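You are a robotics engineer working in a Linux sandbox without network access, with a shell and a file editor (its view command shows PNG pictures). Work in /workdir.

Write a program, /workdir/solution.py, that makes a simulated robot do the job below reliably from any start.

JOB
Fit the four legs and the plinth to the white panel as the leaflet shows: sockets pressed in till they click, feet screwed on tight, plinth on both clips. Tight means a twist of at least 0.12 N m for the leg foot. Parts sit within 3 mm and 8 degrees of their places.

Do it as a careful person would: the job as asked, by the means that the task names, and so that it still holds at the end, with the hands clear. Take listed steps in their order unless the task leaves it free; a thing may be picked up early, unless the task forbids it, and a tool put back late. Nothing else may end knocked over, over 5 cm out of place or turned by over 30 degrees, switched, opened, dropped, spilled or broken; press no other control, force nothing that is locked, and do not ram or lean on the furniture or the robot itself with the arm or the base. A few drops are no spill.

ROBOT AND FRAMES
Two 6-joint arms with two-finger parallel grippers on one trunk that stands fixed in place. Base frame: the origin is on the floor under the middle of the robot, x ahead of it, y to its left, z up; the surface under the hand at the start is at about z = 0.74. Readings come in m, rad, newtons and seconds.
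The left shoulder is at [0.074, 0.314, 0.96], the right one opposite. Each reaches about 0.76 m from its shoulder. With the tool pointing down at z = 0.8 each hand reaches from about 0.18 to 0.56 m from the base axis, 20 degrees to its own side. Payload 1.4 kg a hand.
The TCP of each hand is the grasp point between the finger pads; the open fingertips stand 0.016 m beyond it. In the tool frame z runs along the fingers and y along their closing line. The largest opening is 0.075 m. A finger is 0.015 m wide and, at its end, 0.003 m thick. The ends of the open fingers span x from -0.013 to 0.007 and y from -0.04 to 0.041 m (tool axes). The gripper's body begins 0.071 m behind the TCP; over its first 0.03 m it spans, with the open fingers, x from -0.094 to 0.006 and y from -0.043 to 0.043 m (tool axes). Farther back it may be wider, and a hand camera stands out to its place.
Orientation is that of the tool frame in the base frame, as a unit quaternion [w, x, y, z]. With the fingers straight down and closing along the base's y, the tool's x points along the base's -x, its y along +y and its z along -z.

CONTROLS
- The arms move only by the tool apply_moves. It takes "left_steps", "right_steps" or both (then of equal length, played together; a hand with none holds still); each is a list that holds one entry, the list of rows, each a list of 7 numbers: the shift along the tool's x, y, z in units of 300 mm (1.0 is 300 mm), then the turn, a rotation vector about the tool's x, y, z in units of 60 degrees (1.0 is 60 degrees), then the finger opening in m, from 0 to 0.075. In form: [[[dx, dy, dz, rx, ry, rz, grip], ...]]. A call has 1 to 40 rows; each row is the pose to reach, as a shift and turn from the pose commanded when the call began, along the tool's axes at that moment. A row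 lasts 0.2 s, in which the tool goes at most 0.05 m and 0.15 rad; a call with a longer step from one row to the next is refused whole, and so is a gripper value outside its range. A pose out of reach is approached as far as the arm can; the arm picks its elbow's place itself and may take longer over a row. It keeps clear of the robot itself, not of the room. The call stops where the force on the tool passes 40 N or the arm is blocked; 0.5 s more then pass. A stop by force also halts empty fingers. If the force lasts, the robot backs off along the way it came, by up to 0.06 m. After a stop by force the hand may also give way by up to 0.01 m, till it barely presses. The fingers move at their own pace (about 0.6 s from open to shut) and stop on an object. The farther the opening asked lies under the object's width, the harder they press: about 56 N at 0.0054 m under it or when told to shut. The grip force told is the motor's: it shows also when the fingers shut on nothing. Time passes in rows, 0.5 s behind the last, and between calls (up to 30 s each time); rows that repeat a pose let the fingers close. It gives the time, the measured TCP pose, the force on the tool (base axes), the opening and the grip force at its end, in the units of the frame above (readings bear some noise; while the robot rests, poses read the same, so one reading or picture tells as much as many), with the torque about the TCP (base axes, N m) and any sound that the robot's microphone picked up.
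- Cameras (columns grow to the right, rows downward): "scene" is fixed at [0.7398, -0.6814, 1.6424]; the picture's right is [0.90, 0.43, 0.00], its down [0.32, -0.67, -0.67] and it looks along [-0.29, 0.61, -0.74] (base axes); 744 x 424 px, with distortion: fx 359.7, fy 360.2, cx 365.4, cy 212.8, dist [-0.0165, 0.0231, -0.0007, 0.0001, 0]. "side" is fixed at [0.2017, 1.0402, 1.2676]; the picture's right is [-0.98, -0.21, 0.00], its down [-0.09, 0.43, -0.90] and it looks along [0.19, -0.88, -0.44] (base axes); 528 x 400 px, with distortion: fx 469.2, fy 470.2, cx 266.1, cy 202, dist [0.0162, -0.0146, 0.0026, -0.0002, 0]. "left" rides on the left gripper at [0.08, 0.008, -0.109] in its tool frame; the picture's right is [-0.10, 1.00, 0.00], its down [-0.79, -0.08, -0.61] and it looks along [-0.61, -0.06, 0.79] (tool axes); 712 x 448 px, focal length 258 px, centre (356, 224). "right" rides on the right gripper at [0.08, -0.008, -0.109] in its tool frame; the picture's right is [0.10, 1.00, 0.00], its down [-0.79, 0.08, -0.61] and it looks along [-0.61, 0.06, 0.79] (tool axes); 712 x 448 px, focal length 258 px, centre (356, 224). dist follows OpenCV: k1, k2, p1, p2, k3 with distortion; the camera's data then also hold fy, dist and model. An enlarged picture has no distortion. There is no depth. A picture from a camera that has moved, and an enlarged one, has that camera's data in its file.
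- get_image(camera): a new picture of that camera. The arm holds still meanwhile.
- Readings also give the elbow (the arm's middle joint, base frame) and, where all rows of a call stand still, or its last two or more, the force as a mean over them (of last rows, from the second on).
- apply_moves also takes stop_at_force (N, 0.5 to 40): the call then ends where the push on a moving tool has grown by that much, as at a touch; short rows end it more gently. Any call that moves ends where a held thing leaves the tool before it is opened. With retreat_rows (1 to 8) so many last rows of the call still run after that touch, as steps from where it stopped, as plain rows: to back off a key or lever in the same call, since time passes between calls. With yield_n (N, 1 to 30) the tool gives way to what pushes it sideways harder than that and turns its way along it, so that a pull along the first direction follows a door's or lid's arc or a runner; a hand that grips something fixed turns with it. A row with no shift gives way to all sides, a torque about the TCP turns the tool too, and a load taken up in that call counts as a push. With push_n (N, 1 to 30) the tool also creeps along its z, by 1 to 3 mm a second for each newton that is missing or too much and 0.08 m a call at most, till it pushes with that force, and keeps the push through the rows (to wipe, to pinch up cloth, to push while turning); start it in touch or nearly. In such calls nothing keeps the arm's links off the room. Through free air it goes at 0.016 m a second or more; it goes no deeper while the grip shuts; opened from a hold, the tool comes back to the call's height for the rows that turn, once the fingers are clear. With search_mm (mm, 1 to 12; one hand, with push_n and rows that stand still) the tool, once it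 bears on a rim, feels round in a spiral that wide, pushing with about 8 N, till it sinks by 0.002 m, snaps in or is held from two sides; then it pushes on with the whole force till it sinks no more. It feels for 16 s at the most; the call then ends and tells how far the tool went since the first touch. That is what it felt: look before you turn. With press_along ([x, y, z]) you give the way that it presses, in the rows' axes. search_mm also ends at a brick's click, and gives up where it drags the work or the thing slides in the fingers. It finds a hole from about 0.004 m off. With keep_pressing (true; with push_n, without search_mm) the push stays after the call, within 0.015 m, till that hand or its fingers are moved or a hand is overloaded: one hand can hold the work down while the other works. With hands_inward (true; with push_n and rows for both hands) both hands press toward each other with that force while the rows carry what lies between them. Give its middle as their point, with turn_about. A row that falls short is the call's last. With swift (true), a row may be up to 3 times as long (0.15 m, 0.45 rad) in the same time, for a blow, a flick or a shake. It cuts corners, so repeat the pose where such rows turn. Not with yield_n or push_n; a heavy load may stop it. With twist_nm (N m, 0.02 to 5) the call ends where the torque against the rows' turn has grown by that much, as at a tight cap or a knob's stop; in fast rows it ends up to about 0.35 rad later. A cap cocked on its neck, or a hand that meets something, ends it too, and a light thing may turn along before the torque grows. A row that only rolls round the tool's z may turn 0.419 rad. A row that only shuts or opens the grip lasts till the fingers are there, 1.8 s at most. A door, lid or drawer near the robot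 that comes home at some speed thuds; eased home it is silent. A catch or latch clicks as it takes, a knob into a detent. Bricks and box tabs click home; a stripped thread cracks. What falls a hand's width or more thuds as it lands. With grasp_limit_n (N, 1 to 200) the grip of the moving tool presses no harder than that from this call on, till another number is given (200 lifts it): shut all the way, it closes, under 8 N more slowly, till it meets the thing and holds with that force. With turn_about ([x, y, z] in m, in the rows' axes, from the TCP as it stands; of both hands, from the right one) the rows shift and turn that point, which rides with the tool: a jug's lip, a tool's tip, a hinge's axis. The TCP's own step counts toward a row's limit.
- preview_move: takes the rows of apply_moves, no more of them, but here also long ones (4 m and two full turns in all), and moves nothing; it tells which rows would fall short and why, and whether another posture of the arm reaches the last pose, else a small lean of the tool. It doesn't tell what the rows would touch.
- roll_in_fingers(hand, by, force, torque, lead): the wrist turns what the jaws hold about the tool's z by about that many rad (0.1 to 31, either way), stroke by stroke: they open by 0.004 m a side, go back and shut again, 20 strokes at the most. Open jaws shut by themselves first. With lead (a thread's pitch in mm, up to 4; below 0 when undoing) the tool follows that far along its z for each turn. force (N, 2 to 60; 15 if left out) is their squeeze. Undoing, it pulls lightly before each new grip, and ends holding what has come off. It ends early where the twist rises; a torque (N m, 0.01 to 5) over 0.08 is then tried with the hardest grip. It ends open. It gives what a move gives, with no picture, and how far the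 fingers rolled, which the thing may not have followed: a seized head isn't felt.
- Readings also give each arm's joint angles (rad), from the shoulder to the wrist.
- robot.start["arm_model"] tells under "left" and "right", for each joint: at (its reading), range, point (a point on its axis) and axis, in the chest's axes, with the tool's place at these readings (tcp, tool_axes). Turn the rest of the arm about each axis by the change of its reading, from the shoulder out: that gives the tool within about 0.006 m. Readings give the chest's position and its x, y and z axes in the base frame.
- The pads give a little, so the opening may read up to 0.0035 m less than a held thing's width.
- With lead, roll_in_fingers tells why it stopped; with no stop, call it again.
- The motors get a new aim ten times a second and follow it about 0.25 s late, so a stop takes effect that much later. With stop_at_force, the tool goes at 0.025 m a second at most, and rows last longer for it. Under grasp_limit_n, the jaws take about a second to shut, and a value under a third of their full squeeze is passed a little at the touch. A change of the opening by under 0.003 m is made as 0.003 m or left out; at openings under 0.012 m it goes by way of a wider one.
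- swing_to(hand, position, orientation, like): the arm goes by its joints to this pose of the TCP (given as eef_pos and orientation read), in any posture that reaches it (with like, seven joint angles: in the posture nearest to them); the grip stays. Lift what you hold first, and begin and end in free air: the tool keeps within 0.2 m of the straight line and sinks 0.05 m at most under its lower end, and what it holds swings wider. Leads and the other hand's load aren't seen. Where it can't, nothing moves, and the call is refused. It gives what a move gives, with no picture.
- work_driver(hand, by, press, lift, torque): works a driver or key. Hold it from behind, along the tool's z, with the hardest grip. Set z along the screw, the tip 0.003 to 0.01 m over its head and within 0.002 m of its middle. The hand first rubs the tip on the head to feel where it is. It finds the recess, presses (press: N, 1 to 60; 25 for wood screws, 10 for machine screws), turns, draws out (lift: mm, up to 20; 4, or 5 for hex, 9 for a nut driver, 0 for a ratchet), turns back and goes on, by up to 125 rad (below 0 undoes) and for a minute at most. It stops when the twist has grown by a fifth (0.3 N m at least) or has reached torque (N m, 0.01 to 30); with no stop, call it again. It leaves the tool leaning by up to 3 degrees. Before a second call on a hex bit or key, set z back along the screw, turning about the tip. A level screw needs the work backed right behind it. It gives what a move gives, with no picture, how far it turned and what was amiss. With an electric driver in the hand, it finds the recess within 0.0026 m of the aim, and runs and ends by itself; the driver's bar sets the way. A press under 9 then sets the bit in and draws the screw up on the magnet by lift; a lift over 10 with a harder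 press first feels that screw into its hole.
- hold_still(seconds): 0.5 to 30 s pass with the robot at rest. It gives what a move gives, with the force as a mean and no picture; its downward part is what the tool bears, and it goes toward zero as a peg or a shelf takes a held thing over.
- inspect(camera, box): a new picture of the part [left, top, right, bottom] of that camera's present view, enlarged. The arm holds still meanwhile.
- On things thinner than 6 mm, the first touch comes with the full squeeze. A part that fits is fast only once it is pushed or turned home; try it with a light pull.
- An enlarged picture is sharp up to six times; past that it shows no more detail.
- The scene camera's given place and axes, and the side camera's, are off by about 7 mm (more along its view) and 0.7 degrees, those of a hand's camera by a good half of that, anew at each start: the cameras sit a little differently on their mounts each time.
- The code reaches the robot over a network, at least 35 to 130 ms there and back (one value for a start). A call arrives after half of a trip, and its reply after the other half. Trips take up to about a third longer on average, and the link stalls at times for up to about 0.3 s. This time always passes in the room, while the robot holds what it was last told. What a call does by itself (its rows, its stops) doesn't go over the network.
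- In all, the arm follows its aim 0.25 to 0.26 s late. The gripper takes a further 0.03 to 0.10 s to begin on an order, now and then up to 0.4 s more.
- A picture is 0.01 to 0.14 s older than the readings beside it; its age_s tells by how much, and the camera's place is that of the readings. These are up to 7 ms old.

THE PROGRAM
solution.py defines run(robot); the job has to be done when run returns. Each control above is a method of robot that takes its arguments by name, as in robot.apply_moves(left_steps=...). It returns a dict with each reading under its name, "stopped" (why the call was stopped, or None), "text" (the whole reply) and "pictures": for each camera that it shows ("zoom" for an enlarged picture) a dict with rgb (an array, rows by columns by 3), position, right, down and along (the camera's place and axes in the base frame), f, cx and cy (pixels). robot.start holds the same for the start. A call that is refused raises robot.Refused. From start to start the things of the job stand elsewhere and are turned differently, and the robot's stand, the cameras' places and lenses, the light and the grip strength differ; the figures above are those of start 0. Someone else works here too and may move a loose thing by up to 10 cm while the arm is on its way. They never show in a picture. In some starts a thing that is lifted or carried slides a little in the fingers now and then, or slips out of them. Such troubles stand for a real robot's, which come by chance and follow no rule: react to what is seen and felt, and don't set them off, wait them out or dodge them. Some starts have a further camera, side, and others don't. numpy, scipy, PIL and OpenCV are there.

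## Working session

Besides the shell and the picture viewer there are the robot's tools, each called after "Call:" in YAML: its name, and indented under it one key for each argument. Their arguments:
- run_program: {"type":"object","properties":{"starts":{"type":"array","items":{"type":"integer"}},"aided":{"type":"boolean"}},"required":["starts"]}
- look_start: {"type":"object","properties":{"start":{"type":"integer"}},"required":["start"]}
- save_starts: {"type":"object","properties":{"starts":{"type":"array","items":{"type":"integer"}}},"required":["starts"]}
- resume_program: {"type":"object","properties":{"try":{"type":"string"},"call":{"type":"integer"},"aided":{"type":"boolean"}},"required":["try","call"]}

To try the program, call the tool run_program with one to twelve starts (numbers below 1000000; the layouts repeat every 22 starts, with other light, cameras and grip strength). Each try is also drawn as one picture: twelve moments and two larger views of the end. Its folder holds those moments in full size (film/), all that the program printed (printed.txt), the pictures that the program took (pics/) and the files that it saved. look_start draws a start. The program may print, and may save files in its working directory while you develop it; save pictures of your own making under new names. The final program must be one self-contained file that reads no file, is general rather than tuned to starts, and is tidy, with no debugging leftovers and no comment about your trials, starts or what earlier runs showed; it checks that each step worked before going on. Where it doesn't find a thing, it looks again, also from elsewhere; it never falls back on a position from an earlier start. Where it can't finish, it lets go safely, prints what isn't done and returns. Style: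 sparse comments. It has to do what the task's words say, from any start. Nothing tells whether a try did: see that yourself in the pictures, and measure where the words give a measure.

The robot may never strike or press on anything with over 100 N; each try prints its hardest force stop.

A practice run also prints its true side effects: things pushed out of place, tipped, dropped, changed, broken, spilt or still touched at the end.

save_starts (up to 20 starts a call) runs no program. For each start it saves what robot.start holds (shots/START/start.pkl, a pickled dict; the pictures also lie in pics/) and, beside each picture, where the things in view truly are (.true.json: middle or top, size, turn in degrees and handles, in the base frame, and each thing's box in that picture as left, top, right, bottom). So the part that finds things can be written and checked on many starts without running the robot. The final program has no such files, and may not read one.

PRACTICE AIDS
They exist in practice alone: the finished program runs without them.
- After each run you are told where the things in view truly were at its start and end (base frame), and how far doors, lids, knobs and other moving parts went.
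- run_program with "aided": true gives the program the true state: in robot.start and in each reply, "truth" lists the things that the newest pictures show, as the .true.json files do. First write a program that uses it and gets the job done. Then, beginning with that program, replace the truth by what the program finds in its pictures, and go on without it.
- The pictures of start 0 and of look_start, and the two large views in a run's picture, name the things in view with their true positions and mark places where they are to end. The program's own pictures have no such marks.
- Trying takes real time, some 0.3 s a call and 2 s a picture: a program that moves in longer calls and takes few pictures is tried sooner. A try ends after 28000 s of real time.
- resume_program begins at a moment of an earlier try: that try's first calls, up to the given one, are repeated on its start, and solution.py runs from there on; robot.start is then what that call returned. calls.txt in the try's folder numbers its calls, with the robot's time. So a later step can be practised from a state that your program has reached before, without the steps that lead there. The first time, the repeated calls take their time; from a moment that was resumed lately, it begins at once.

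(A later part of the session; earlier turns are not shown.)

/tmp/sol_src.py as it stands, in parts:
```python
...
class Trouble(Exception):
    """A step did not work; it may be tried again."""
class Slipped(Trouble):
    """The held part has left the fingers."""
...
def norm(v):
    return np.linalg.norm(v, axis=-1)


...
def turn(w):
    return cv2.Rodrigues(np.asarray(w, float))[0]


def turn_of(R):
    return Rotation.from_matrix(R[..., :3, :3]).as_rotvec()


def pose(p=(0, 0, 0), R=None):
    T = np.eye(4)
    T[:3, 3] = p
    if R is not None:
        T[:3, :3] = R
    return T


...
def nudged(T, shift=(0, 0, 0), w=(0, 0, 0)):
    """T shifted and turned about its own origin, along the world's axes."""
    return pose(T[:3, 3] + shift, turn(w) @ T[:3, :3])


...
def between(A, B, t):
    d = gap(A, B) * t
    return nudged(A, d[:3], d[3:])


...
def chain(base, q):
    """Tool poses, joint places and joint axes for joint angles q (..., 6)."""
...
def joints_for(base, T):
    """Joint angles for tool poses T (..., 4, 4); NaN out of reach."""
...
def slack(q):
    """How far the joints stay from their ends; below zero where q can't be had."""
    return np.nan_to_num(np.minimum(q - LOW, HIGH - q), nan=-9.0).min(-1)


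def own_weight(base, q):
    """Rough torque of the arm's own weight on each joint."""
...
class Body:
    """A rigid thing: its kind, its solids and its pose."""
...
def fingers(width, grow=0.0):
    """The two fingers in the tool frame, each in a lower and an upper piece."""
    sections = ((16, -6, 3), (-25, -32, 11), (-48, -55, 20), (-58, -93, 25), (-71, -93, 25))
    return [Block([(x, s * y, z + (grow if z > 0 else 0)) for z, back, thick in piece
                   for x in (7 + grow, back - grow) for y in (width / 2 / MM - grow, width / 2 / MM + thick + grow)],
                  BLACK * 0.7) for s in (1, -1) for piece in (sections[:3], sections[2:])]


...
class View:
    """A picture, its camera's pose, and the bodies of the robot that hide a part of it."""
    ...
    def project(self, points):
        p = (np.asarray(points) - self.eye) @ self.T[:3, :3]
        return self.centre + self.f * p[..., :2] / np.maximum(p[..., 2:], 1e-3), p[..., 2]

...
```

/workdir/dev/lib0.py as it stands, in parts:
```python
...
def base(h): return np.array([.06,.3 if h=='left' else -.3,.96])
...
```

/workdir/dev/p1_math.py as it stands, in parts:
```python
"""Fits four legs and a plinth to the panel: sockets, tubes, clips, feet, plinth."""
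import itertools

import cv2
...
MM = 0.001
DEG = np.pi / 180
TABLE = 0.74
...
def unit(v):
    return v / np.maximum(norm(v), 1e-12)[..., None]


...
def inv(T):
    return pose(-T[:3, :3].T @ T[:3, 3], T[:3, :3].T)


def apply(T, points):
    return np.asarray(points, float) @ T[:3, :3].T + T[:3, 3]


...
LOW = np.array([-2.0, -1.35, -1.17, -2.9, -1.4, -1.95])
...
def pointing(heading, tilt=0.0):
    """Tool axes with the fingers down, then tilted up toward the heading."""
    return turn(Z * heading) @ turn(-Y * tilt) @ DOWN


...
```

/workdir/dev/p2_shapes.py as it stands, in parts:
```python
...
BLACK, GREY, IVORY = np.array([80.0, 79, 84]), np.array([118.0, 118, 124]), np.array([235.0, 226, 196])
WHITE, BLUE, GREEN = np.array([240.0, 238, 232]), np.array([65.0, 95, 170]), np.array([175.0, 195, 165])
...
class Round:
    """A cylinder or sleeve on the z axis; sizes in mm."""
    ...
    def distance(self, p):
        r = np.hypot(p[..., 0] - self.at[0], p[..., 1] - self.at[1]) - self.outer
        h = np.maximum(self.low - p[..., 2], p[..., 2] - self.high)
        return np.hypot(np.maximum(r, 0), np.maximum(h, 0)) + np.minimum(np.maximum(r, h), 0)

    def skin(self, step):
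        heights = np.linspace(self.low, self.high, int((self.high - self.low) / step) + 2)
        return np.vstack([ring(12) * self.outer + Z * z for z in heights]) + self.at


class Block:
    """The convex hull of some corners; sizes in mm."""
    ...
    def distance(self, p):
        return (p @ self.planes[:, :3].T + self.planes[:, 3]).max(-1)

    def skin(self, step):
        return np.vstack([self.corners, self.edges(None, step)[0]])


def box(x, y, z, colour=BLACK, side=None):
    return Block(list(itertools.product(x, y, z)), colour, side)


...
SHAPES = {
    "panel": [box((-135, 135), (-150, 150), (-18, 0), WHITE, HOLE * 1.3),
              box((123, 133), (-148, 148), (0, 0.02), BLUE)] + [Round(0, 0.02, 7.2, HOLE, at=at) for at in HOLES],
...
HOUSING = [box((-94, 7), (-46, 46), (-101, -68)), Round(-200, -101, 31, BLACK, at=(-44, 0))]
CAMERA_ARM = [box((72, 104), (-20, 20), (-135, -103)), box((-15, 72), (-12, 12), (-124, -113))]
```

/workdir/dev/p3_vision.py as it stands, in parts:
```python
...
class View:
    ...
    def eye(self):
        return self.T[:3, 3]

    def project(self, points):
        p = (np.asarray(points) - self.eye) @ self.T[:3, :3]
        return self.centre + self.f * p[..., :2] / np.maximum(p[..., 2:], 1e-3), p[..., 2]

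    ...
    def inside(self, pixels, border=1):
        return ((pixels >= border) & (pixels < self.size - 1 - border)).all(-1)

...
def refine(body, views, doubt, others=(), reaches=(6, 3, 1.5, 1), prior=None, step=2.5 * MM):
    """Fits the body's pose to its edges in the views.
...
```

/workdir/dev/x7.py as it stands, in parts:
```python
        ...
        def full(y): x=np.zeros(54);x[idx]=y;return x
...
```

```bash
cd /workdir && cat > dev/p4_arm.py <<'E'


# ---------------------------------------------------------------- one arm

FRICTION = np.array([3, 13, 15, 11, 9, 9]) * 1e-3
# Spread of what the readings miss: joint zeros, flex, play, base shift and tilt, camera shift and turn.
READING_ERRORS = np.array([20, 20, 20, 60, 50, 50, 0.01, 2, 3, 10, 20, 0.01, 2, 1, 1, 1, 1.5, 1.5,
                           8, 8, 5, 6, 10, 0.01, 4, 4, 4, 10, 10, 10]) * 1e-3
WIDEST = 0.075


def camera_pose(picture):
    axes = np.array([picture["right"], picture["down"], picture["along"]]).T
    return pose(picture["position"], Rotation.from_matrix(axes).as_matrix())


class Arm:
    """Moves one arm in true room coordinates and takes pictures with its camera."""

    def __init__(self, robot, side):
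        self.robot, self.side, self.sign = robot, side, 1 if side == "left" else -1
        self.base = np.array([0.06, 0.3 * self.sign, 0.96])
        self.errors, self.sightings = np.zeros(len(READING_ERRORS)), []
        self.q, self.way, self.aim = None, np.zeros(6), None
        self.lag = {1: FRICTION.copy(), -1: -FRICTION}
        self.held, self.grip = None, WIDEST
        self.note(robot.start)
        self.lens = robot.start["pictures"][side]
        camera, tool = camera_pose(self.lens), chain(self.base, self.q)[0]
        self.mount = pose([0.08, 0.008 * self.sign, -0.1095], (inv(tool) @ camera)[:3, :3])
        self.skew = (tool @ self.mount)[:3, 3] - camera[:3, 3]

    def note(self, reply):
        self.reply, self.width = reply, reply[self.side + "_gripper_width"]
        self.force = np.array(reply[self.side + "_contact_force"])
        R = Rotation.from_quat(np.roll(reply[self.side + "_orientation"], -1)).as_matrix()
        self.arrive(pose(reply[self.side + "_eef_pos"], R))

    def arrive(self, T):
        q = joints_for(self.base, T)
        if np.isfinite(q).all():
            if self.q is not None:
                self.way = np.where(abs(q - self.q) > 0.006, np.sign(q - self.q), self.way)
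            self.q = q

    # The true hand differs from the readings; a few pictures of the panel tell how.

    def truly(self, q, way=0.0, errors=None):
        e = self.errors if errors is None else errors
        q = q + e[:6] + e[6:12] * own_weight(self.base, q) + e[12:18] * way
        return pose(self.base + e[18:21], turn(e[21:24])) @ chain(np.zeros(3), q)[0]

    def joints(self, T):
        e = self.errors
        q = joints_for(np.zeros(3), inv(pose(self.base + e[18:21], turn(e[21:24]))) @ T) - e[:6]
        return q - e[6:12] * own_weight(self.base, q)

    def true_mount(self, errors=None):
        e = self.errors if errors is None else errors
        return nudged(self.mount, e[24:27], e[27:30])

    @property
    def T(self):
        return self.truly(self.q, self.way)

    def calibrate(self, panel, movable):
        """Fits the reading errors to the sightings of the panel, and its place too if it is movable."""
        q, way, seen, root = (np.array(v) for v in zip(*self.sightings))

        def placed(x):
            return nudged(panel.T, x[-3:] * [1, 1, 0], Z * x[-1]) if movable else panel.T

        def misses(x):
            errors = x[:-3] * READING_ERRORS
            found, P = self.truly(q, way, errors) @ self.true_mount(errors) @ seen, placed(x)
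            miss = np.c_[found[:, :3, 3] - P[:3, 3], turn_of(found[:, :3, :3] @ P[:3, :3].T)]
            miss = (root @ miss[..., None]).ravel()
            return np.r_[miss / (1 + miss ** 2 / 9) ** 0.25, x]

        x = least_squares(misses, np.r_[self.errors / READING_ERRORS, 0, 0, 0], method="lm").x
        self.errors, panel.T = x[:-3] * READING_ERRORS, placed(x)

    # Pictures.

    def own_bodies(self, T):
        return [Body("hand", T, fingers(self.width, 1.5)), Body("hand", T, HOUSING)]

    def look(self, points=None):
        """A picture from the hand, enlarged round the points if some are given."""
        if points is None:
            picture = self.robot.get_image(camera=self.side)["pictures"][self.side]
        else:
            whole = View(self.lens, self.T @ self.true_mount())
            pixels = whole.project(points)[0]
            low, high = np.clip([pixels.min(0), pixels.max(0)], 0, whole.size)
            half = whole.size * np.clip(((high - low) / whole.size).max(), 1 / 6, 1) / 2
            middle = np.clip((low + high) / 2, half, whole.size - half)
            frame = [int(round(v)) for v in (*(middle - half), *(middle + half))]
            picture = self.robot.inspect(camera=self.side, box=frame)["pictures"]["zoom"]
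        self.arrive(nudged(camera_pose(picture), self.skew) @ inv(self.mount))
        view = View(picture, self.T @ self.true_mount(), self.own_bodies(self.T))
        view.q, view.way, view.width = self.q, self.way, self.width
        return view

    # Motion.

    def call(self, name, **arguments):
        try:
            self.note(getattr(self.robot, name)(**arguments))
        except self.robot.Refused as refusal:
            raise Trouble(f"{name} was refused: {refusal}") from None
        stopped = self.reply["stopped"] or ("fell short" if " short" in self.reply["text"] else "")
        if stopped:
            self.aim = None
        if "left the tool" in stopped:
            raise Slipped("a part slipped out of the fingers")
        return stopped

    def take_aim(self):
        """Makes the command known again after a stop."""
        T = chain(self.base, self.q)[0]
        try:
            self.call("swing_to", hand=self.side, position=T[:3, 3].tolist(),
                      orientation=np.roll(Rotation.from_matrix(T[:3, :3]).as_quat(), 1).tolist())
        except Slipped:
            raise
        except Trouble:
            pass
        self.aim = joints_for(self.base, T)

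    def command(self, aims, grip=None, **options):
        """Sends one row for each set of joint angles; tells why the arm stopped early, if it did."""
        if self.aim is None:
            self.take_aim()
        self.grip = self.grip if grip is None else grip
        aims = np.array(aims)
        while len(aims):
            steps = inv(chain(self.base, self.aim)[0]) @ chain(self.base, aims[:40])[0]
            turns = turn_of(steps)
            n = max(1, int(np.cumprod(norm(turns) < 1.5).sum()))
            rows = np.c_[steps[:n, :3, 3] / 0.3, turns[:n] / (60 * DEG), np.full(n, self.grip)]
            stopped = self.call("apply_moves", **{self.side + "_steps": [rows.tolist()]}, **options)
            if stopped:
                return stopped
            self.aim, aims = aims[n - 1], aims[n:]
        return ""

    def paced(self, path, speed):
        """Rows along a path of joint angles that start and end gently."""
        path = np.array(path)
        dense = np.vstack([np.linspace(a, b, 12, endpoint=False) for a, b in zip(path, path[1:])] + [path[-1:]])
        T = chain(self.base, dense)[0]
        shifts = norm(np.diff(T[:, :3, 3], axis=0))
        turns = norm(turn_of(T[1:, :3, :3] @ T[:-1, :3, :3].transpose(0, 2, 1)))
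        length = np.r_[0, np.cumsum(np.maximum(shifts / 0.042, turns / 0.125) / speed + 1e-9)]
        n = int(np.ceil(length[-1] + 0.8)) if length[-1] > 0.5 else 1
        strides = np.r_[0.6, np.ones(n - 2), 0.6] if n > 1 else np.ones(1)
        at = np.cumsum(strides) / strides.sum() * length[-1]
        return np.array([np.interp(at, length, joint) for joint in dense.T]).T

    def follow(self, path, speed=1.0, grip=None, **options):
        """Leads the joints along a path, with the command far enough ahead to beat their friction."""
        if self.aim is None:
            self.take_aim()
        start = stuck = self.q
        aims, lead, way = [self.aim], self.aim - self.q, np.zeros(6)
        for q in self.paced([self.q, *path], speed * 0.9):
            moves = abs(q - stuck) > 0.002
            way, stuck = np.where(moves, np.sign(q - stuck), way), np.where(moves, q, stuck)
            lead = np.where(moves, np.where(way > 0, self.lag[1], self.lag[-1]), lead)
            aims.append(stuck + lead)
        aims = [row for a, b in zip(aims, aims[1:]) for row in self.split(a, b)]
        stopped = self.command(aims, grip, **options)
        if stopped and not options:
            raise Trouble(f"the {self.side} arm was stopped: {stopped}")
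        if not stopped:
            for sign, lag in self.lag.items():
                lag += ((way == sign) & (sign * (self.q - start) > 0.05)) * 0.25 * np.clip(
                    self.aim - self.q - lag, -0.008, 0.008)
        return stopped

    def split(self, a, b):
        step = gap(*chain(self.base, [a, b])[0])
        return np.linspace(a, b, int(max(norm(step[:3]) / 0.047, norm(step[3:]) / 0.135)) + 2)[1:]

    def line(self, T, start=None):
        """Joint angles along the straight way to T."""
        start = self.T if start is None else start
        n = int(norm(gap(start, T) * np.repeat([1, 0.2], 3)) / 0.02) + 1
        return self.joints(np.array([between(start, T, (i + 1) / n) for i in range(n)]))

    def glide(self, T, speed=0.5, grip=None, **options):
        path = self.line(T, self.truly(self.q))
        if slack(path).min() < -0.06:
            raise Trouble("a pose is out of reach")
        return self.follow(path, speed, grip, **options)
E
cat > dev/build.py <<'E'
"""python3 dev/build.py [experiment.py]: concatenates the parts into solution.py"""
import glob,sys
parts=sorted(glob.glob('/workdir/dev/p[0-9]*.py'))
src=''.join(open(f).read() for f in parts)
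for extra in sys.argv[1:]: src+='\n\n'+open('/workdir/dev/'+extra).read()
compile(src,'solution.py','exec')
open('/workdir/solution.py','w').write(src);print(len(src.splitlines()),'lines')
E
python3 - <<'E'
import pickle,numpy as np
r=pickle.load(open('/workdir/shots/0/start.pkl','rb'));print(r['text'][:1500]);print(r.keys())
E
```

```text
clock: 0.0
left_eef_pos: [0.2208, 0.504, 1.0006]
left_orientation: [0.0, -0.001, 1.0, 0.007]
left_contact_force: [0.8, -0.1, -0.6]
left_torque: [0.04, -0.03, 0.02]
left_gripper_width: 0.0751
left_finger_force: 0.1
left_joint angles: [-0.778, 0.058, 0.0, 1.686, 1.389, 1.581, -0.775]
left_elbow: [0.0851, 0.3249, 1.2239]
right_eef_pos: [0.325, -0.0801, 0.9603]
right_orientation: [0.004, -0.002, 1.0, 0.0]
right_contact_force: [0.1, 0.6, -0.3]
right_torque: [0.01, -0.02, 0.03]
right_gripper_width: 0.0751
right_finger_force: 0.1
right_joint angles: [0.621, 0.412, 0.0, 1.403, 1.319, 1.574, 0.616]
right_elbow: [0.1619, -0.2272, 1.202]
chest position: [-0.0001, 0.0, 0.96]
chest axes: [[1.0, -0.0002, 0.0], [0.0002, 1.0, 0.0], [0.0, 0.0, 1.0]]
dict_keys(['stopped', 'text', 'clock', 'left_eef_pos', 'left_orientation', 'left_contact_force', 'left_torque', 'left_gripper_width', 'left_finger_force', 'left_joint angles', 'left_elbow', 'right_eef_pos', 'right_orientation', 'right_contact_force', 'right_torque', 'right_gripper_width', 'right_finger_force', 'right_joint angles', 'right_elbow', 'chest position', 'chest axes', 'pictures', 'arm_model'])
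```

```bash
cd /workdir && sed -i 's/box((-135, 135), (-150, 150), (-18, 0), WHITE, HOLE \* 1.3)/box((-135, 135), (-150, 150), (-18, 0), WHITE, WOOD * 0.9)/' dev/p2_shapes.py && cat > dev/p5_room.py <<'E'


# ---------------------------------------------------------------- keeping clear

FIXTURES = [Body("robot", pose(), [box((-100, 145), (-410, 410), (700, 895))]),
            Body("leaflet", pose(), [Block([(x, y, z) for y in (-900, 900) for x, z in
                                            ((745, 740), (860, 990), (950, 1500), (1100, 740))], WHITE)])]
UNSEEN = Body("unseen", pose(), [box((200, 800), (-750, 750), (740, 900))])
HAND_POINTS = np.vstack([solid.skin(14 * MM) for solid in HOUSING + CAMERA_ARM])


def arm_cloud(arm, q, width):
    """Points and their radii that cover the hand and the links behind it, for joint angles q (n, 6)."""
    T = arm.truly(q)
    _, places, axes = chain(arm.base + arm.errors[18:21], q + arm.errors[:6])
    tips = np.vstack([solid.skin(8 * MM) for solid in fingers(width)[::2]])
    hand = np.vstack([tips, HAND_POINTS]) @ T[:, :3, :3].transpose(0, 2, 1) + T[:, None, :3, 3]
    motor = places[:, 4] + 0.045 * axes[:, 4]
    links = [places[:, 4], motor, (motor + places[:, 3]) / 2]
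    links += [places[:, 3] + t * (places[:, 2] - places[:, 3]) for t in (0, 0.15, 0.3, 0.5, 0.75, 1)]
    radii = np.r_[np.zeros(hand.shape[1]), np.full(len(links), 0.042)]
    return np.concatenate([hand, np.stack(links, 1)], 1), radii


def clearance(points, radii, bodies, enough=0.04):
    """For each set of points (n, m, 3), the least distance to the table and the bodies."""
    radii = np.broadcast_to(radii, points.shape[:2])
    least = np.minimum(points[..., 2] - TABLE - radii, enough)
    for body in bodies:
        corners = apply(body.T, body.points)
        spare = (radii + enough)[..., None]
        near = ((points > corners.min(0) - spare) & (points < corners.max(0) + spare)).all(-1)
        if near.any():
            least[near] = np.minimum(least[near], body.distance(points[near]) - radii[near])
    return least.min(1)


def carried(arm, q, part, hold):
    T = arm.truly(q) @ hold
    return part.points @ T[:, :3, :3].transpose(0, 2, 1) + T[:, None, :3, 3]


def as_obstacle(arm):
    points, radii = arm_cloud(arm, arm.q[None], arm.width)
    balls = [Body("arm", pose(p), [Round(-40, 40, 42, BLACK)]) for p in points[0][radii > 0]]
    return balls + [Body("arm", arm.T, fingers(arm.width) + HOUSING + CAMERA_ARM)]


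def route(arm, goal, bodies, start=None):
    """A way to the joint angles that keeps clear of the bodies, rising from the shoulder where need be."""
    start = arm.q if start is None else start

    def room(q):
        free = clearance(*arm_cloud(arm, q, arm.width), bodies)
        if arm.held:
            free = np.minimum(free, clearance(carried(arm, q, arm.held, arm.hold), 0.0, bodies))
        return free

    def raised(q, by):
        return np.maximum(q - by * np.array([0, 1, -0.25 * (by > 0.5), 0, 0, 0]), np.minimum(LOW, q))

    ends = np.array([start, goal])
    tight, spots = room(ends), arm.truly(ends)[:, :3, 3]
    best = -np.inf, None
    for up, down in sorted(itertools.product((0, 0.12, 0.25, 0.45, 0.7), repeat=2), key=sum):
        path = [start, raised(start, up), raised(goal, down), goal]
        q = np.vstack([np.linspace(a, b, int(abs(b - a).max() / 0.05) + 2) for a, b in zip(path, path[1:])])
        away = norm(arm.truly(q)[:, None, :3, 3] - spots)
        wanted = np.minimum(0.03, (np.minimum(tight, 0.03) - 0.003 + 0.15 * away).min(1))
        spare = (room(q) - wanted).min()
        if spare > best[0]:
            best = spare, path[1:]
        if spare >= 0:
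            break
    if best[0] < -0.015:
        raise Trouble(f"the {arm.side} arm finds no free way")
    return best[1]


def viewpoint(arm, target, heading, tilt, distance, aside=0.0):
    """Joint angles from which the camera sees the target, clear of the fingers."""
    R = pointing(heading, tilt)
    ray = arm.mount[:3, :3] @ unit(np.array([aside, -0.42, 1]))
    return arm.joints(pose(target - R @ (arm.mount[:3, 3] + ray * distance), R))


def bearing(arm, point):
    return np.arctan2(point[1] - arm.base[1], point[0] - arm.base[0])
E
cat > dev/p6_find.py <<'E'


# ---------------------------------------------------------------- finding things

PANEL_TOP = TABLE + 0.018


def table_grid(pitch):
    x, y = np.arange(0.12, 0.82, pitch), np.arange(-0.8, 0.8, pitch)
    return np.stack(np.meshgrid(x, y, [0.0], indexing="ij"), -1)[:, :, 0]


def sample(view, image, points):
    """The image's values at the points, and which of them lie in the open part of the picture."""
    pixels, depth = view.project(points)
    ok = view.inside(pixels) & (depth > 0.03)
    u, v = np.moveaxis(np.where(ok[..., None], pixels + 0.5, 0).astype(int), -1, 0)
    return image[v, u], ok & view.open[v, u]


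def spot_panel(view):
    """The panel's rough pose: a white rectangle with a blue stripe."""
    grid = table_grid(0.005) + Z * PANEL_TOP
    rgb, ok = sample(view, view.rgb, grid)
    rgb = rgb.astype(np.float32)
    white = (rgb.min(2) > 0.72 * np.percentile(rgb.min(2)[ok], 98)) & ok
    blue = (rgb[..., 2] > 1.25 * rgb[..., 0] + 5) & ok
    evidence = (np.where(white, 1.0, -0.5) * ok).astype(np.float32)
    blue = cv2.GaussianBlur(blue.astype(np.float32), (0, 0), 3)
    u = np.stack(np.meshgrid(*[np.arange(-48, 49) * 0.005] * 2, [0.0], indexing="ij"), -1)[:, :, 0]
    best = -np.inf, None
    for yaw in np.arange(-30, 31, 3) * DEG:
        x, y, _ = np.moveaxis(u @ turn(Z * yaw), -1, 0)
        out = np.maximum(abs(x) - 0.135, abs(y) - 0.15)
        shape = np.where(out < 0, 1.0, -1.0 * (out < 0.04))
        stripe = (abs(x - 0.128) < 0.006) & (abs(y) < 0.15)
        score = cv2.filter2D(evidence, -1, shape, borderType=cv2.BORDER_CONSTANT)
        score += cv2.filter2D(blue, -1, 20.0 * stripe, borderType=cv2.BORDER_CONSTANT)
        if score.max() > best[0]:
            best = score.max(), pose(grid.reshape(-1, 3)[score.argmax()], turn(Z * yaw))
    return best[1]


def sight_panel(arm, view, guess, rough):
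    """Adds the panel, as this view shows it, to the arm's sightings."""
    seen = Body("panel", guess)
    reaches = ((30, 25, 18, 12) if rough else ()) + (12, 8, 5, 3, 2, 1.5)
    share, count, information = refine(seen, [view], [25, 25, 25, 5, 5, 5], reaches=reaches, step=7 * MM)
    if share < 0.55 or count < 45:
        return False
    lever = np.eye(6)
    lever[:3, 3:] = np.cross(seen.T[:3, 3] - view.eye, np.eye(3))
    spread = np.linalg.inv(information + np.eye(6)) + lever @ np.diag(np.repeat([4e-4, 8e-4], 3) ** 2) @ lever.T
    arm.sightings.append((view.q, view.way, inv(view.T) @ seen.T, np.linalg.cholesky(np.linalg.inv(spread)).T))
    return True
E
python3 - <<'E'
s=open('/workdir/dev/p3_vision.py').read()
s=s.replace('''    def project(self, points):''','''    @functools.cached_property
    def open(self):
        """The pixels that the robot does not hide."""
        mask = np.ones(self.rgb.shape[:2], np.uint8)
        for body in self.hidden:
            for solid in body.solids:
                pixels, depth = self.project(apply(body.T, solid.skin(10 * MM)))
                if (depth > 0.01).sum() > 2:
                    cv2.fillConvexPoly(mask, cv2.convexHull(pixels[depth > 0.01].astype(np.int32)), 0)
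        return cv2.erode(mask, np.ones((9, 9), np.uint8)) > 0

    def project(self, points):''')
open('/workdir/dev/p3_vision.py','w').write(s)
s=open('/workdir/dev/p1_math.py').read()
s=s.replace("import itertools\n","import functools\nimport itertools\n")
open('/workdir/dev/p1_math.py','w').write(s)
E
cat > dev/x8.py <<'E'
from tools import *
class Rb: pass
r=Rb();r.start=pickle.load(open('../shots/2/start.pkl','rb'))
for side in('left','right'):
    a=Arm(r,side);print(a.skew*1e3)
    for P in ([.41,.1,.758],[.46,-.1,.758],[.46,.1,.758]):
        P=np.array(P);b=bearing(a,P)
        for h,t,d in [(0,15,.46),(55,12,.38),(-55,12,.38),(35,38,.36),(-35,38,.36),(0,42,.45),(90,10,.36),(-90,10,.36),(0,0,.33),(15,22,.3)]:
            q=viewpoint(a,P,b+h*DEG,t*DEG,d)
            c=clearance(*arm_cloud(a,q[None],.075),FIXTURES+[UNSEEN],.1) if slack(q)>-1 else -1
            if side=='left':print(P[:2],h,t,d,q.round(2),slack(q).round(2),np.round(c,3),a.truly(q)[:3,3].round(2))
t=time.time();p=route(a,viewpoint(a,P,b,.3,.4),FIXTURES+[UNSEEN]);print(time.time()-t,p)
t=time.time();o=as_obstacle(a);print(time.time()-t, arm_cloud(a,a.q[None],.07)[0].shape)
E
cd dev; python3 x8.py
```

```text
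[1.1919 0.7068 1.5832]
[0.41 0.1 ] 0 15 0.46 [-0.51  0.01 -0.14 -0.13 -0.   -0.01] -0.02 [0.1] [0.3  0.16 1.07]
[0.41 0.1 ] 55 12 0.38 [-0.66  0.36 -0.3  -0.16  0.19  1.09] 0.01 [0.089] [0.34 0.07 1.01]
[0.41 0.1 ] -55 12 0.38 [-0.38  0.38 -0.32 -0.15 -0.19 -1.09] 0.0 [0.089] [0.41 0.17 1.01]
[0.41 0.1 ] 35 38 0.36 [-1.05 -0.14  0.6  -0.78  0.59  1.04] 0.63 [0.021] [0.25 0.09 0.94]
[0.41 0.1 ] -35 38 0.36 [ 0.01 -0.13  0.59 -0.78 -0.59 -1.05] 0.63 [0.021] [0.34 0.24 0.94]
[0.41 0.1 ] 0 42 0.45 [-0.48 -1.03  0.92 -0.62 -0.03 -0.03] 0.32 [0.059] [0.2  0.22 0.98]
[0.41 0.1 ] 90 10 0.36 [-0.62  0.55 -0.51 -0.02  0.17  1.67] -0.13 [0.073] [0.38 0.05 0.99]
[0.41 0.1 ] -90 10 0.36 [-0.42  0.56 -0.53 -0.01 -0.17 -1.67] -0.14 [0.073] [0.44 0.15 0.99]
[0.41 0.1 ] 0 0 0.33 [-0.52  0.72 -0.68 -0.04 -0.   -0.  ] -0.11 [0.051] [0.41 0.1  0.97]
[0.41 0.1 ] 15 22 0.3 [-0.59  0.11  0.36 -0.83  0.12  0.31] 0.68 [0.009] [0.35 0.12 0.93]
[ 0.46 -0.1 ] 0 15 0.46 [nan nan nan nan nan nan] -9.0 -1 [nan nan nan]
[ 0.46 -0.1 ] 55 12 0.38 [nan nan nan nan nan nan] -9.0 -1 [nan nan nan]
[ 0.46 -0.1 ] -55 12 0.38 [nan nan nan nan nan nan] -9.0 -1 [nan nan nan]
[ 0.46 -0.1 ] 35 38 0.36 [-1.11  0.4   0.01 -0.84  0.52  0.82] 0.69 [0.021] [ 0.31 -0.07  0.94]
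[ 0.46 -0.1 ] -35 38 0.36 [-0.46  0.4  -0.   -0.83 -0.52 -0.82] 0.68 [0.021] [0.43 0.05 0.94]
[ 0.46 -0.1 ] 0 42 0.45 [-0.77 -0.3   0.65 -1.09 -0.01 -0.01] 0.71 [0.059] [0.29 0.08 0.98]
[ 0.46 -0.1 ] 90 10 0.36 [nan nan nan nan nan nan] -9.0 -1 [nan nan nan]
[ 0.46 -0.1 ] -90 10 0.36 [nan nan nan nan nan nan] -9.0 -1 [nan nan nan]
[ 0.46 -0.1 ] 0 0 0.33 [nan nan nan nan nan nan] -9.0 -1 [nan nan nan]
[ 0.46 -0.1 ] 15 22 0.3 [-0.83  0.77 -0.6  -0.54  0.11  0.29] 0.39 [0.009] [ 0.4  -0.07  0.93]
[0.46 0.1 ] 0 15 0.46 [-0.45  0.19 -0.34 -0.11 -0.   -0.01] -0.04 [0.1] [0.35 0.16 1.07]
[0.46 0.1 ] 55 12 0.38 [-0.59  0.57 -0.61 -0.06  0.18  1.07] -0.09 [0.089] [0.4  0.07 1.01]
[0.46 0.1 ] -55 12 0.38 [-0.34  0.59 -0.64 -0.05 -0.19 -1.08] -0.1 [0.089] [0.45 0.17 1.01]
[0.46 0.1 ] 35 38 0.36 [-0.92  0.    0.47 -0.84  0.57  0.96] 0.69 [0.021] [0.3  0.08 0.94]
[0.46 0.1 ] -35 38 0.36 [-0.01  0.01  0.47 -0.84 -0.57 -0.96] 0.69 [0.021] [0.39 0.24 0.94]
[0.46 0.1 ] 0 42 0.45 [-0.44 -0.82  0.89 -0.8  -0.02 -0.02] 0.47 [0.059] [0.24 0.21 0.98]
[0.46 0.1 ] 90 10 0.36 [-0.55  0.85 -1.02  0.19  0.17  1.66] -0.34 [0.073] [0.43 0.05 0.99]
[0.46 0.1 ] -90 10 0.36 [-0.38  0.87 -1.07  0.21 -0.17 -1.66] -0.36 [0.073] [0.49 0.15 0.99]
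[0.46 0.1 ] 0 0 0.33 [nan nan nan nan nan nan] -9.0 -1 [nan nan nan]
[0.46 0.1 ] 15 22 0.3 [-0.53  0.27  0.16 -0.8   0.12  0.3 ] 0.65 [0.009] [0.4  0.11 0.93]
[0.4752 0.2029 1.473 ]
0.008068323135375977 [array([ 0.5929,  0.3602, -0.0975, -0.2782, -0.0056, -0.5909]), array([ 0.7808,  0.7919, -1.0167, -0.0752,  0.0014,  0.0044]), array([ 0.7808,  0.7919, -1.0167, -0.0752,  0.0014,  0.0044])]
0.007929801940917969 (1, 429, 3)
```

```bash
cd /workdir && cat >> dev/p5_room.py <<'E'


def lookout(arm, target, aside, tilt, distance, bodies):
    """The viewpoint nearest to the one asked for that the arm can take with room to spare."""
    for more, farther in sorted(itertools.product(range(0, 45, 5), (0, 0.03, 0.06, 0.1)),
                                key=lambda change: change[0] + 400 * change[1]):
        q = viewpoint(arm, target, bearing(arm, target) + aside * DEG, (tilt + more) * DEG, distance + farther)
        if slack(q) > 0.06 and clearance(*arm_cloud(arm, q[None], arm.width), bodies)[0] > 0.025:
            return q
    return None
E
cat > dev/p8_job.py <<'E'


# ---------------------------------------------------------------- the job

PANEL_VIEWS = [(0, 18, 0.46), (45, 18, 0.4), (35, 40, 0.4), (0, 45, 0.47), (-35, 40, 0.4), (-50, 18, 0.4),
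               (-80, 18, 0.36), (0, 10, 0.34), (80, 18, 0.36)]
TABLE_VIEWS = [(0.56, 0.1, 0), (0.36, 0.2, -20), (0.56, 0.3, 25), (0.3, 0.36, 0), (0.56, 0.42, -25),
               (0.34, 0.52, 20), (0.48, 0.56, 0)]


class Bench:
    """What is known of the table, and the ways to move over it."""

    def __init__(self, robot):
        self.arms = [Arm(robot, "left"), Arm(robot, "right")]
        self.panel = None
        self.things = [UNSEEN]

    def other(self, arm):
        return self.arms[arm is self.arms[0]]

    def bodies(self, *but):
        return [body for body in self.things if body not in but]

    def around(self, arm, *but):
        return self.bodies(arm.held, *but) + FIXTURES + as_obstacle(self.other(arm))

    def travel(self, arm, q, grip=None):
        arm.follow(route(arm, q, self.around(arm)), 0.7 if arm.held else 1.0, grip)

    def park(self, arm):
        q = np.array([arm.sign * 0.75, -0.45, 0.25, -0.45, 0, 0])
        if abs(arm.q - q).max() > 0.1:
            self.travel(arm, q)

    def view(self, arm, target, aside, tilt, distance):
        q = lookout(arm, target, aside, tilt, distance, self.around(arm))
        if q is None:
            return None
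        self.travel(arm, q)
        return arm.look()

    def calibrate(self, arm):
        views, movable = [], self.panel is None
        for aside, tilt, distance in PANEL_VIEWS * 2:
            target = np.array([0.44, 0, PANEL_TOP]) if self.panel is None else self.panel.T[:3, 3]
            view = self.view(arm, target, aside, tilt, distance)
            if view is None:
                continue
            known = len(arm.sightings)
            if not (known and sight_panel(arm, view, self.panel.T, known < 4)
                    or sight_panel(arm, view, spot_panel(view), True)):
                continue
            if self.panel is None:
                found = view.T @ arm.sightings[0][2]
                self.panel = Body("panel", pose([*found[:2, 3], PANEL_TOP], turn(Z * turn_of(found)[2])))
            arm.calibrate(self.panel, movable)
            views.append(view)
            if len(views) == len(PANEL_VIEWS):
                break
        if len(views) < 5:
            raise Trouble("the panel is not to be seen")
        return views

    def survey(self, arm):
        views = [self.view(arm, np.array([x, arm.sign * y, TABLE]), arm.sign * aside, 10, 0.42)
                 for x, y, aside in TABLE_VIEWS]
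        return [view for view in views if view]
E
cat > dev/e1.py <<'E'
import pickle,time
np.set_printoptions(precision=4,suppress=True,linewidth=170)
LOG=open('log.txt','w')
def log(*a): print(*a,file=LOG,flush=True)
def run(robot):
    B=Bench(robot);out={}
    B.park(B.arms[1])
    for arm in B.arms:
        t=time.process_time()
        views=B.calibrate(arm);n=len(views)
        views+=B.survey(arm)
        for v in views: v.T=arm.truly(v.q,v.way)@arm.true_mount();v.hidden=arm.own_bodies(arm.truly(v.q,v.way))
        r=[gap(B.panel.T,v.T@s[2]) for v,s in zip(views,arm.sightings)]
        print(arm.side,n,len(views),'res mm',(np.std(r,0)[:3]*1e3).round(1),'deg',np.degrees(np.std(r,0)[3:]).round(2),'cpu %.1f'%(time.process_time()-t),'panel',B.panel.T[:3,3].round(3),round(np.degrees(turn_of(B.panel.T)[2]),1))
        log(arm.side,(arm.errors*1e3).round(0),arm.lag)
        out[arm.side]=dict(n=n,errors=arm.errors,lag=arm.lag,sightings=arm.sightings,views=[dict(rgb=v.rgb,f=v.f,cx=356,cy=224,T=v.T,tool=arm.truly(v.q,v.way),q=v.q,way=v.way) for v in views])
        B.park(arm)
    out['panel']=B.panel.T
    pickle.dump(out,open('survey.pkl','wb'))
E
python3 dev/build.py e1.py
```

```text
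908 lines
```

Call:
run_program:
  starts: [0,8]

```text
start 0: the program crashed; ended at 14 s after 10 calls; force stops 0; side effects: none; picture: runs/013_start0/film.png
truly, at the start (base frame, m): leg tube middle [0.327, 0.551, 0.803], turned -177.0 degrees; leg tube middle [0.63, 0.395, 0.803], turned -165.0 degrees; leg tube middle [0.38, 0.546, 0.803], turned -6.0 degrees; leg tube middle [0.588, 0.25, 0.803], turned 83.0 degrees; plinth clip middle [0.437, 0.48, 0.748], turned 169.0 degrees; plinth clip middle [0.649, 0.501, 0.748], turned -98.0 degrees; plinth board middle [0.483, -0.346, 0.82], turned 176.0 degrees; leg socket middle [0.32, 0.438, 0.76], turned 172.0 degrees; leg socket middle [0.294, 0.271, 0.761], turned 79.0 degrees; leg socket middle [0.495, 0.362, 0.761], turned -69.0 degrees; leg socket middle [0.516, 0.272, 0.76], turned -19.0 degrees; leg foot middle [0.316, -0.186, 0.762], turned -17.0 degrees; leg foot middle [0.62, -0.17, 0.762], turned 180.0 degrees; leg foot middle [0.462, -0.459, 0.762], turned 180.0 degrees; leg foot middle [0.486, -0.242, 0.768], turned -88.0 degrees; foot block middle [0.441, -0.199, 0.752], turned -88.0 degrees
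truly, at the end (base frame, m): leg tube middle [0.327, 0.551, 0.803], turned -177.0 degrees; leg tube middle [0.63, 0.395, 0.803], turned -165.0 degrees; leg tube middle [0.38, 0.546, 0.803], turned -6.0 degrees; leg tube middle [0.588, 0.25, 0.803], turned 83.0 degrees; plinth clip middle [0.437, 0.48, 0.748], turned 169.0 degrees; plinth clip middle [0.649, 0.501, 0.748], turned -98.0 degrees; plinth board middle [0.483, -0.346, 0.82], turned 176.0 degrees; leg socket middle [0.32, 0.438, 0.76], turned 172.0 degrees; leg socket middle [0.294, 0.271, 0.761], turned 79.0 degrees; leg socket middle [0.495, 0.362, 0.761], turned -69.0 degrees; leg socket middle [0.516, 0.272, 0.76], turned -19.0 degrees; leg foot middle [0.316, -0.186, 0.762], turned -17.0 degrees; leg foot middle [0.62, -0.17, 0.762], turned 180.0 degrees; leg foot middle [0.462, -0.459, 0.762], turned 180.0 degrees; leg foot middle [0.486, -0.242, 0.768], turned -88.0 degrees; socket block middle [0.394, 0.311, 0.749], turned -90.0 degrees
Traceback (most recent call last):
  File "solution.py", line 899, in run
    views=B.calibrate(arm);n=len(views)
  File "solution.py", line 866, in calibrate
    view = self.view(arm, target, aside, tilt, distance)
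  File "solution.py", line 859, in view
    self.travel(arm, q)
    ~~~~~~~~~~~^^^^^^^^
  File "solution.py", line 848, in travel
    arm.follow(route(arm, q, self.around(arm)), 0.7 if arm.held else 1.0, grip)
    ~~~~~~~~~~^^^^^^^^^^^^^^^^^^^^^^^^^^^^^^^^^^^^^^^^^^^^^^^^^^^^^^^^^^^^^^^^^
  File "solution.py", line 645, in follow
    raise Trouble(f"the {self.side} arm was stopped: {stopped}")
<run_path>.Trouble: the left arm was stopped: fell short

start 8: the program crashed; ended at 53 s after 43 calls; force stops 0; side effects: none; picture: runs/013_start8/film.png
truly, at the start (base frame, m): leg tube middle [0.435, 0.36, 0.803], turned -158.0 degrees; leg tube middle [0.411, 0.453, 0.803], turned -90.0 degrees; leg tube middle [0.629, 0.066, 0.803], turned 5.0 degrees; leg tube middle [0.628, 0.243, 0.803], turned 64.0 degrees; plinth clip middle [0.629, 0.412, 0.748], turned -169.0 degrees; plinth clip middle [0.545, 0.188, 0.748], turned 114.0 degrees; plinth board middle [0.502, -0.448, 0.82], turned -179.0 degrees; leg socket middle [0.335, 0.315, 0.761], turned -131.0 degrees; leg socket middle [0.301, 0.207, 0.761], turned 61.0 degrees; leg socket middle [0.531, 0.469, 0.76], turned -64.0 degrees; leg socket middle [0.556, 0.273, 0.76], turned 4.0 degrees; leg foot middle [0.421, -0.275, 0.768], turned -89.0 degrees; leg foot middle [0.333, -0.263, 0.762], turned 135.0 degrees; leg foot middle [0.57, -0.312, 0.758], turned 88.0 degrees; leg foot middle [0.666, -0.222, 0.762], turned -4.0 degrees; end unit floor middle [0.46, -0.05, 0.749], turned -90.0 degrees
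truly, at the end (base frame, m): leg tube middle [0.435, 0.36, 0.803], turned -158.0 degrees; leg tube middle [0.411, 0.453, 0.803], turned -90.0 degrees; leg tube middle [0.629, 0.066, 0.803], turned 5.0 degrees; leg tube middle [0.628, 0.243, 0.803], turned 64.0 degrees; plinth clip middle [0.629, 0.412, 0.748], turned -169.0 degrees; plinth clip middle [0.545, 0.188, 0.748], turned 114.0 degrees; plinth board middle [0.502, -0.448, 0.82], turned -179.0 degrees; leg socket middle [0.335, 0.315, 0.761], turned -131.0 degrees; leg socket middle [0.301, 0.207, 0.761], turned 61.0 degrees; leg socket middle [0.531, 0.469, 0.76], turned -64.0 degrees; leg socket middle [0.556, 0.273, 0.76], turned 4.0 degrees; leg foot middle [0.421, -0.275, 0.768], turned -89.0 degrees; leg foot middle [0.333, -0.263, 0.762], turned 135.0 degrees; leg foot middle [0.57, -0.312, 0.758], turned 88.0 degrees; leg foot middle [0.666, -0.222, 0.762], turned -4.0 degrees; foot block middle [0.465, -0.319, 0.752], turned -89.0 degrees
left 9 16 res mm [0.3 0.2 0.3] deg [0.06 0.08 0.04] cpu 1.6 panel [ 0.45  -0.048  0.758] 0.1
Traceback (most recent call last):
  File "solution.py", line 899, in run
    views=B.calibrate(arm);n=len(views)
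  File "solution.py", line 866, in calibrate
    view = self.view(arm, target, aside, tilt, distance)
  File "solution.py", line 859, in view
    self.travel(arm, q)
    ~~~~~~~~~~~^^^^^^^^
  File "solution.py", line 848, in travel
    arm.follow(route(arm, q, self.around(arm)), 0.7 if arm.held else 1.0, grip)
    ~~~~~~~~~~^^^^^^^^^^^^^^^^^^^^^^^^^^^^^^^^^^^^^^^^^^^^^^^^^^^^^^^^^^^^^^^^^
  File "solution.py", line 645, in follow
    raise Trouble(f"the {self.side} arm was stopped: {stopped}")
<run_path>.Trouble: the right arm was stopped: fell short
```

```bash
cd /workdir && cat runs/013_start0/calls.txt; cat > dev/h.py <<'E'
import pickle,time,sys,traceback
np.set_printoptions(precision=4,suppress=True,linewidth=190)
LOG=open('log.txt','w')
def log(*a): print(*a,file=LOG,flush=True)
KNOWN=('clock','left_','right_','chest','left joints','right joints')
class Logged:
    def __init__(s,r): s.r=r;s.start=r.start;s.Refused=r.Refused;s.n=0;s.truth=r.start.get('truth')
    def __getattr__(s,name):
        def f(**kw):
            s.n+=1
            try: rep=getattr(s.r,name)(**kw)
            except s.r.Refused as e: log('  #%d'%s.n,name,'REFUSED',e);raise
            if 'truth' in rep: s.truth=rep['truth']
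            if 'clock' in rep:
                extra=[l for l in rep['text'].split('\n') if l and not l.startswith(KNOWN) and not l.startswith('truth')]
                opt={k:v for k,v in kw.items() if not k.endswith('_steps') and k not in('position','orientation')}
                if extra or opt: log('  #%d'%s.n,'t%.0f'%rep['clock'],name,opt or '',' | '.join(extra))
            return rep
        return f
E
sed -i '1,4d; s/B=Bench(robot)/B=Bench(Logged(robot))/' dev/e1.py; python3 - <<'E'
s=open('/workdir/dev/e1.py').read()
s=s.replace("def run(robot):","def run(robot):\n  try: run2(robot)\n  except Trouble: print(open('log.txt').read()[-600:])\ndef run2(robot):")
open('/workdir/dev/e1.py','w').write(s)
E
python3 dev/build.py h.py e1.py
```

```text
1 0.8 s swing_to
2 3.9 s apply_moves
3 4.7 s swing_to
4 7.9 s apply_moves
5 7.9 s get_image
6 10.6 s apply_moves
7 10.6 s get_image
8 12.1 s apply_moves
9 12.2 s get_image
10 14.4 s apply_moves
928 lines
```

Call:
run_program:
  starts: [0]

```text
start 0: the program ran to its end; ended at 15 s after 10 calls; force stops 0; side effects: none; picture: runs/014_start0/film.png
truly, at the start (base frame, m): leg tube middle [0.327, 0.551, 0.803], turned -177.0 degrees; leg tube middle [0.63, 0.395, 0.803], turned -165.0 degrees; leg tube middle [0.38, 0.546, 0.803], turned -6.0 degrees; leg tube middle [0.588, 0.25, 0.803], turned 83.0 degrees; plinth clip middle [0.437, 0.48, 0.748], turned 169.0 degrees; plinth clip middle [0.649, 0.501, 0.748], turned -98.0 degrees; plinth board middle [0.483, -0.346, 0.82], turned 176.0 degrees; leg socket middle [0.32, 0.438, 0.76], turned 172.0 degrees; leg socket middle [0.294, 0.271, 0.761], turned 79.0 degrees; leg socket middle [0.495, 0.362, 0.761], turned -69.0 degrees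; leg socket middle [0.516, 0.272, 0.76], turned -19.0 degrees; leg foot middle [0.316, -0.186, 0.762], turned -17.0 degrees; leg foot middle [0.62, -0.17, 0.762], turned 180.0 degrees; leg foot middle [0.462, -0.459, 0.762], turned 180.0 degrees; leg foot middle [0.486, -0.242, 0.768], turned -88.0 degrees; foot block middle [0.441, -0.199, 0.752], turned -88.0 degrees
truly, at the end (base frame, m): leg tube middle [0.327, 0.551, 0.803], turned -177.0 degrees; leg tube middle [0.63, 0.395, 0.803], turned -165.0 degrees; leg tube middle [0.38, 0.546, 0.803], turned -6.0 degrees; leg tube middle [0.588, 0.25, 0.803], turned 83.0 degrees; plinth clip middle [0.437, 0.48, 0.748], turned 169.0 degrees; plinth clip middle [0.649, 0.501, 0.748], turned -98.0 degrees; plinth board middle [0.483, -0.346, 0.82], turned 176.0 degrees; leg socket middle [0.32, 0.438, 0.76], turned 172.0 degrees; leg socket middle [0.294, 0.271, 0.761], turned 79.0 degrees; leg socket middle [0.495, 0.362, 0.761], turned -69.0 degrees; leg socket middle [0.516, 0.272, 0.76], turned -19.0 degrees; leg foot middle [0.316, -0.186, 0.762], turned -17.0 degrees; leg foot middle [0.62, -0.17, 0.762], turned 180.0 degrees; leg foot middle [0.462, -0.459, 0.762], turned 180.0 degrees; leg foot middle [0.486, -0.242, 0.768], turned -88.0 degrees; socket block middle [0.394, 0.311, 0.749], turned -90.0 degrees
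  #1 t1 swing_to {'hand': 'right'} 
  #3 t5 swing_to {'hand': 'left'} 
  #10 t15 apply_moves  left hand out of reach, approached as far as the arm can: row 8 (row 8: the arm would meet the robot's body; short by 0.009 m and 0.07 rad)
```

```bash
cd /workdir && cat > dev/e2.py <<'E'
def run(robot):
    B=Bench(robot);B.park(B.arms[1]);B.park(B.arms[0]);arm=B.arms[0]
    rng=np.random.default_rng(0);out=[]
    while len(out)<500:
        q=rng.uniform([-1.5,-1.3,-1.15,-2.2,-1.2,-1.9],[1.4,1.7,1.36,-.15,1.2,1.9]);T=chain(arm.base,q)[0]
        if T[2,3]<.76 or T[2,3]>1.2 or T[2,2]>-.3 or T[0,3]<.12: continue
        s=inv(chain(arm.base,arm.aim)[0])@T
        try: r=robot.preview_move(left_steps=[[[*(s[:3,3]/.3).tolist(),*(turn_of(s)/(60*DEG)).tolist(),.075]]])['text']
        except robot.Refused as e: r='REF '+str(e)
        out.append((q,T,r))
    pickle.dump(out,open('prev.pkl','wb'))
E
python3 dev/build.py h.py e2.py
```

```text
921 lines
```

Call:
resume_program:
  try: "014_start0"
  call: 0

```text
refused: call: 1 to 10 in that try
```

Call:
resume_program:
  try: "014_start0"
  call: 5

```text
start 0: the program crashed; ended at 8 s after 0 calls; force stops 0; side effects: none; picture: runs/015_start0/film.png
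truly, at the start (base frame, m): leg tube middle [0.327, 0.551, 0.803], turned -177.0 degrees; leg tube middle [0.63, 0.395, 0.803], turned -165.0 degrees; leg tube middle [0.38, 0.546, 0.803], turned -6.0 degrees; leg tube middle [0.588, 0.25, 0.803], turned 83.0 degrees; plinth clip middle [0.437, 0.48, 0.748], turned 169.0 degrees; plinth clip middle [0.649, 0.501, 0.748], turned -98.0 degrees; plinth board middle [0.483, -0.346, 0.82], turned 176.0 degrees; leg socket middle [0.32, 0.438, 0.76], turned 172.0 degrees; leg socket middle [0.294, 0.271, 0.761], turned 79.0 degrees; leg socket middle [0.495, 0.362, 0.761], turned -69.0 degrees; leg socket middle [0.516, 0.272, 0.76], turned -19.0 degrees; leg foot middle [0.316, -0.186, 0.762], turned -17.0 degrees; leg foot middle [0.62, -0.17, 0.762], turned 180.0 degrees; leg foot middle [0.462, -0.459, 0.762], turned 180.0 degrees; leg foot middle [0.486, -0.242, 0.768], turned -88.0 degrees; foot block middle [0.441, -0.199, 0.752], turned -88.0 degrees
truly, at the end (base frame, m): leg tube middle [0.327, 0.551, 0.803], turned -177.0 degrees; leg tube middle [0.63, 0.395, 0.803], turned -165.0 degrees; leg tube middle [0.38, 0.546, 0.803], turned -6.0 degrees; leg tube middle [0.588, 0.25, 0.803], turned 83.0 degrees; plinth clip middle [0.437, 0.48, 0.748], turned 169.0 degrees; plinth clip middle [0.649, 0.501, 0.748], turned -98.0 degrees; plinth board middle [0.483, -0.346, 0.82], turned 176.0 degrees; leg socket middle [0.32, 0.438, 0.76], turned 172.0 degrees; leg socket middle [0.294, 0.271, 0.761], turned 79.0 degrees; leg socket middle [0.495, 0.362, 0.761], turned -69.0 degrees; leg socket middle [0.516, 0.272, 0.76], turned -19.0 degrees; leg foot middle [0.316, -0.186, 0.762], turned -17.0 degrees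; leg foot middle [0.62, -0.17, 0.762], turned 180.0 degrees; leg foot middle [0.462, -0.459, 0.762], turned 180.0 degrees; leg foot middle [0.486, -0.242, 0.768], turned -88.0 degrees; end unit floor middle [0.46, 0.05, 0.749], turned -90.0 degrees
Traceback (most recent call last):
  File "solution.py", line 912, in run
    B=Bench(robot);B.park(B.arms[1]);B.park(B.arms[0]);arm=B.arms[0]
  File "solution.py", line 834, in __init__
    self.arms = [Arm(robot, "left"), Arm(robot, "right")]
                                     ~~~^^^^^^^^^^^^^^^^
  File "solution.py", line 498, in __init__
    self.lens = robot.start["pictures"][side]
                ~~~~~~~~~~~~~~~~~~~~~~~^^^^^^
KeyError: 'right'
```

```bash
cd /workdir && cat >> dev/h.py <<'E'
class _P(pickle.Pickler):
    def persistent_id(s,o):
        if isinstance(o,Logged): return ('robot',)
        if isinstance(o,type) and globals().get(o.__name__) is o and o.__name__ in ('Arm','Bench','Job','Body','Round','Block','View','Part','Grasp'): return ('class',o.__name__)
        if o is UNSEEN: return ('class','UNSEEN')
class _U(pickle.Unpickler):
    def persistent_load(s,i): return s.robot if i[0]=='robot' else globals()[i[1]]
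def checkpoint(B,robot,tag='',extra=None):
    with open('state_%d.pkl'%robot.n,'wb') as f: _P(f).dump((B,extra))
    log('== checkpoint',robot.n,tag)
def restore(robot,run,n):
    with open('/workdir/runs/%s/state_%d.pkl'%(run,n),'rb') as f:
        u=_U(f);u.robot=robot;robot.n=n;return u.load()
E
python3 dev/build.py h.py e2.py
```

```text
934 lines
```

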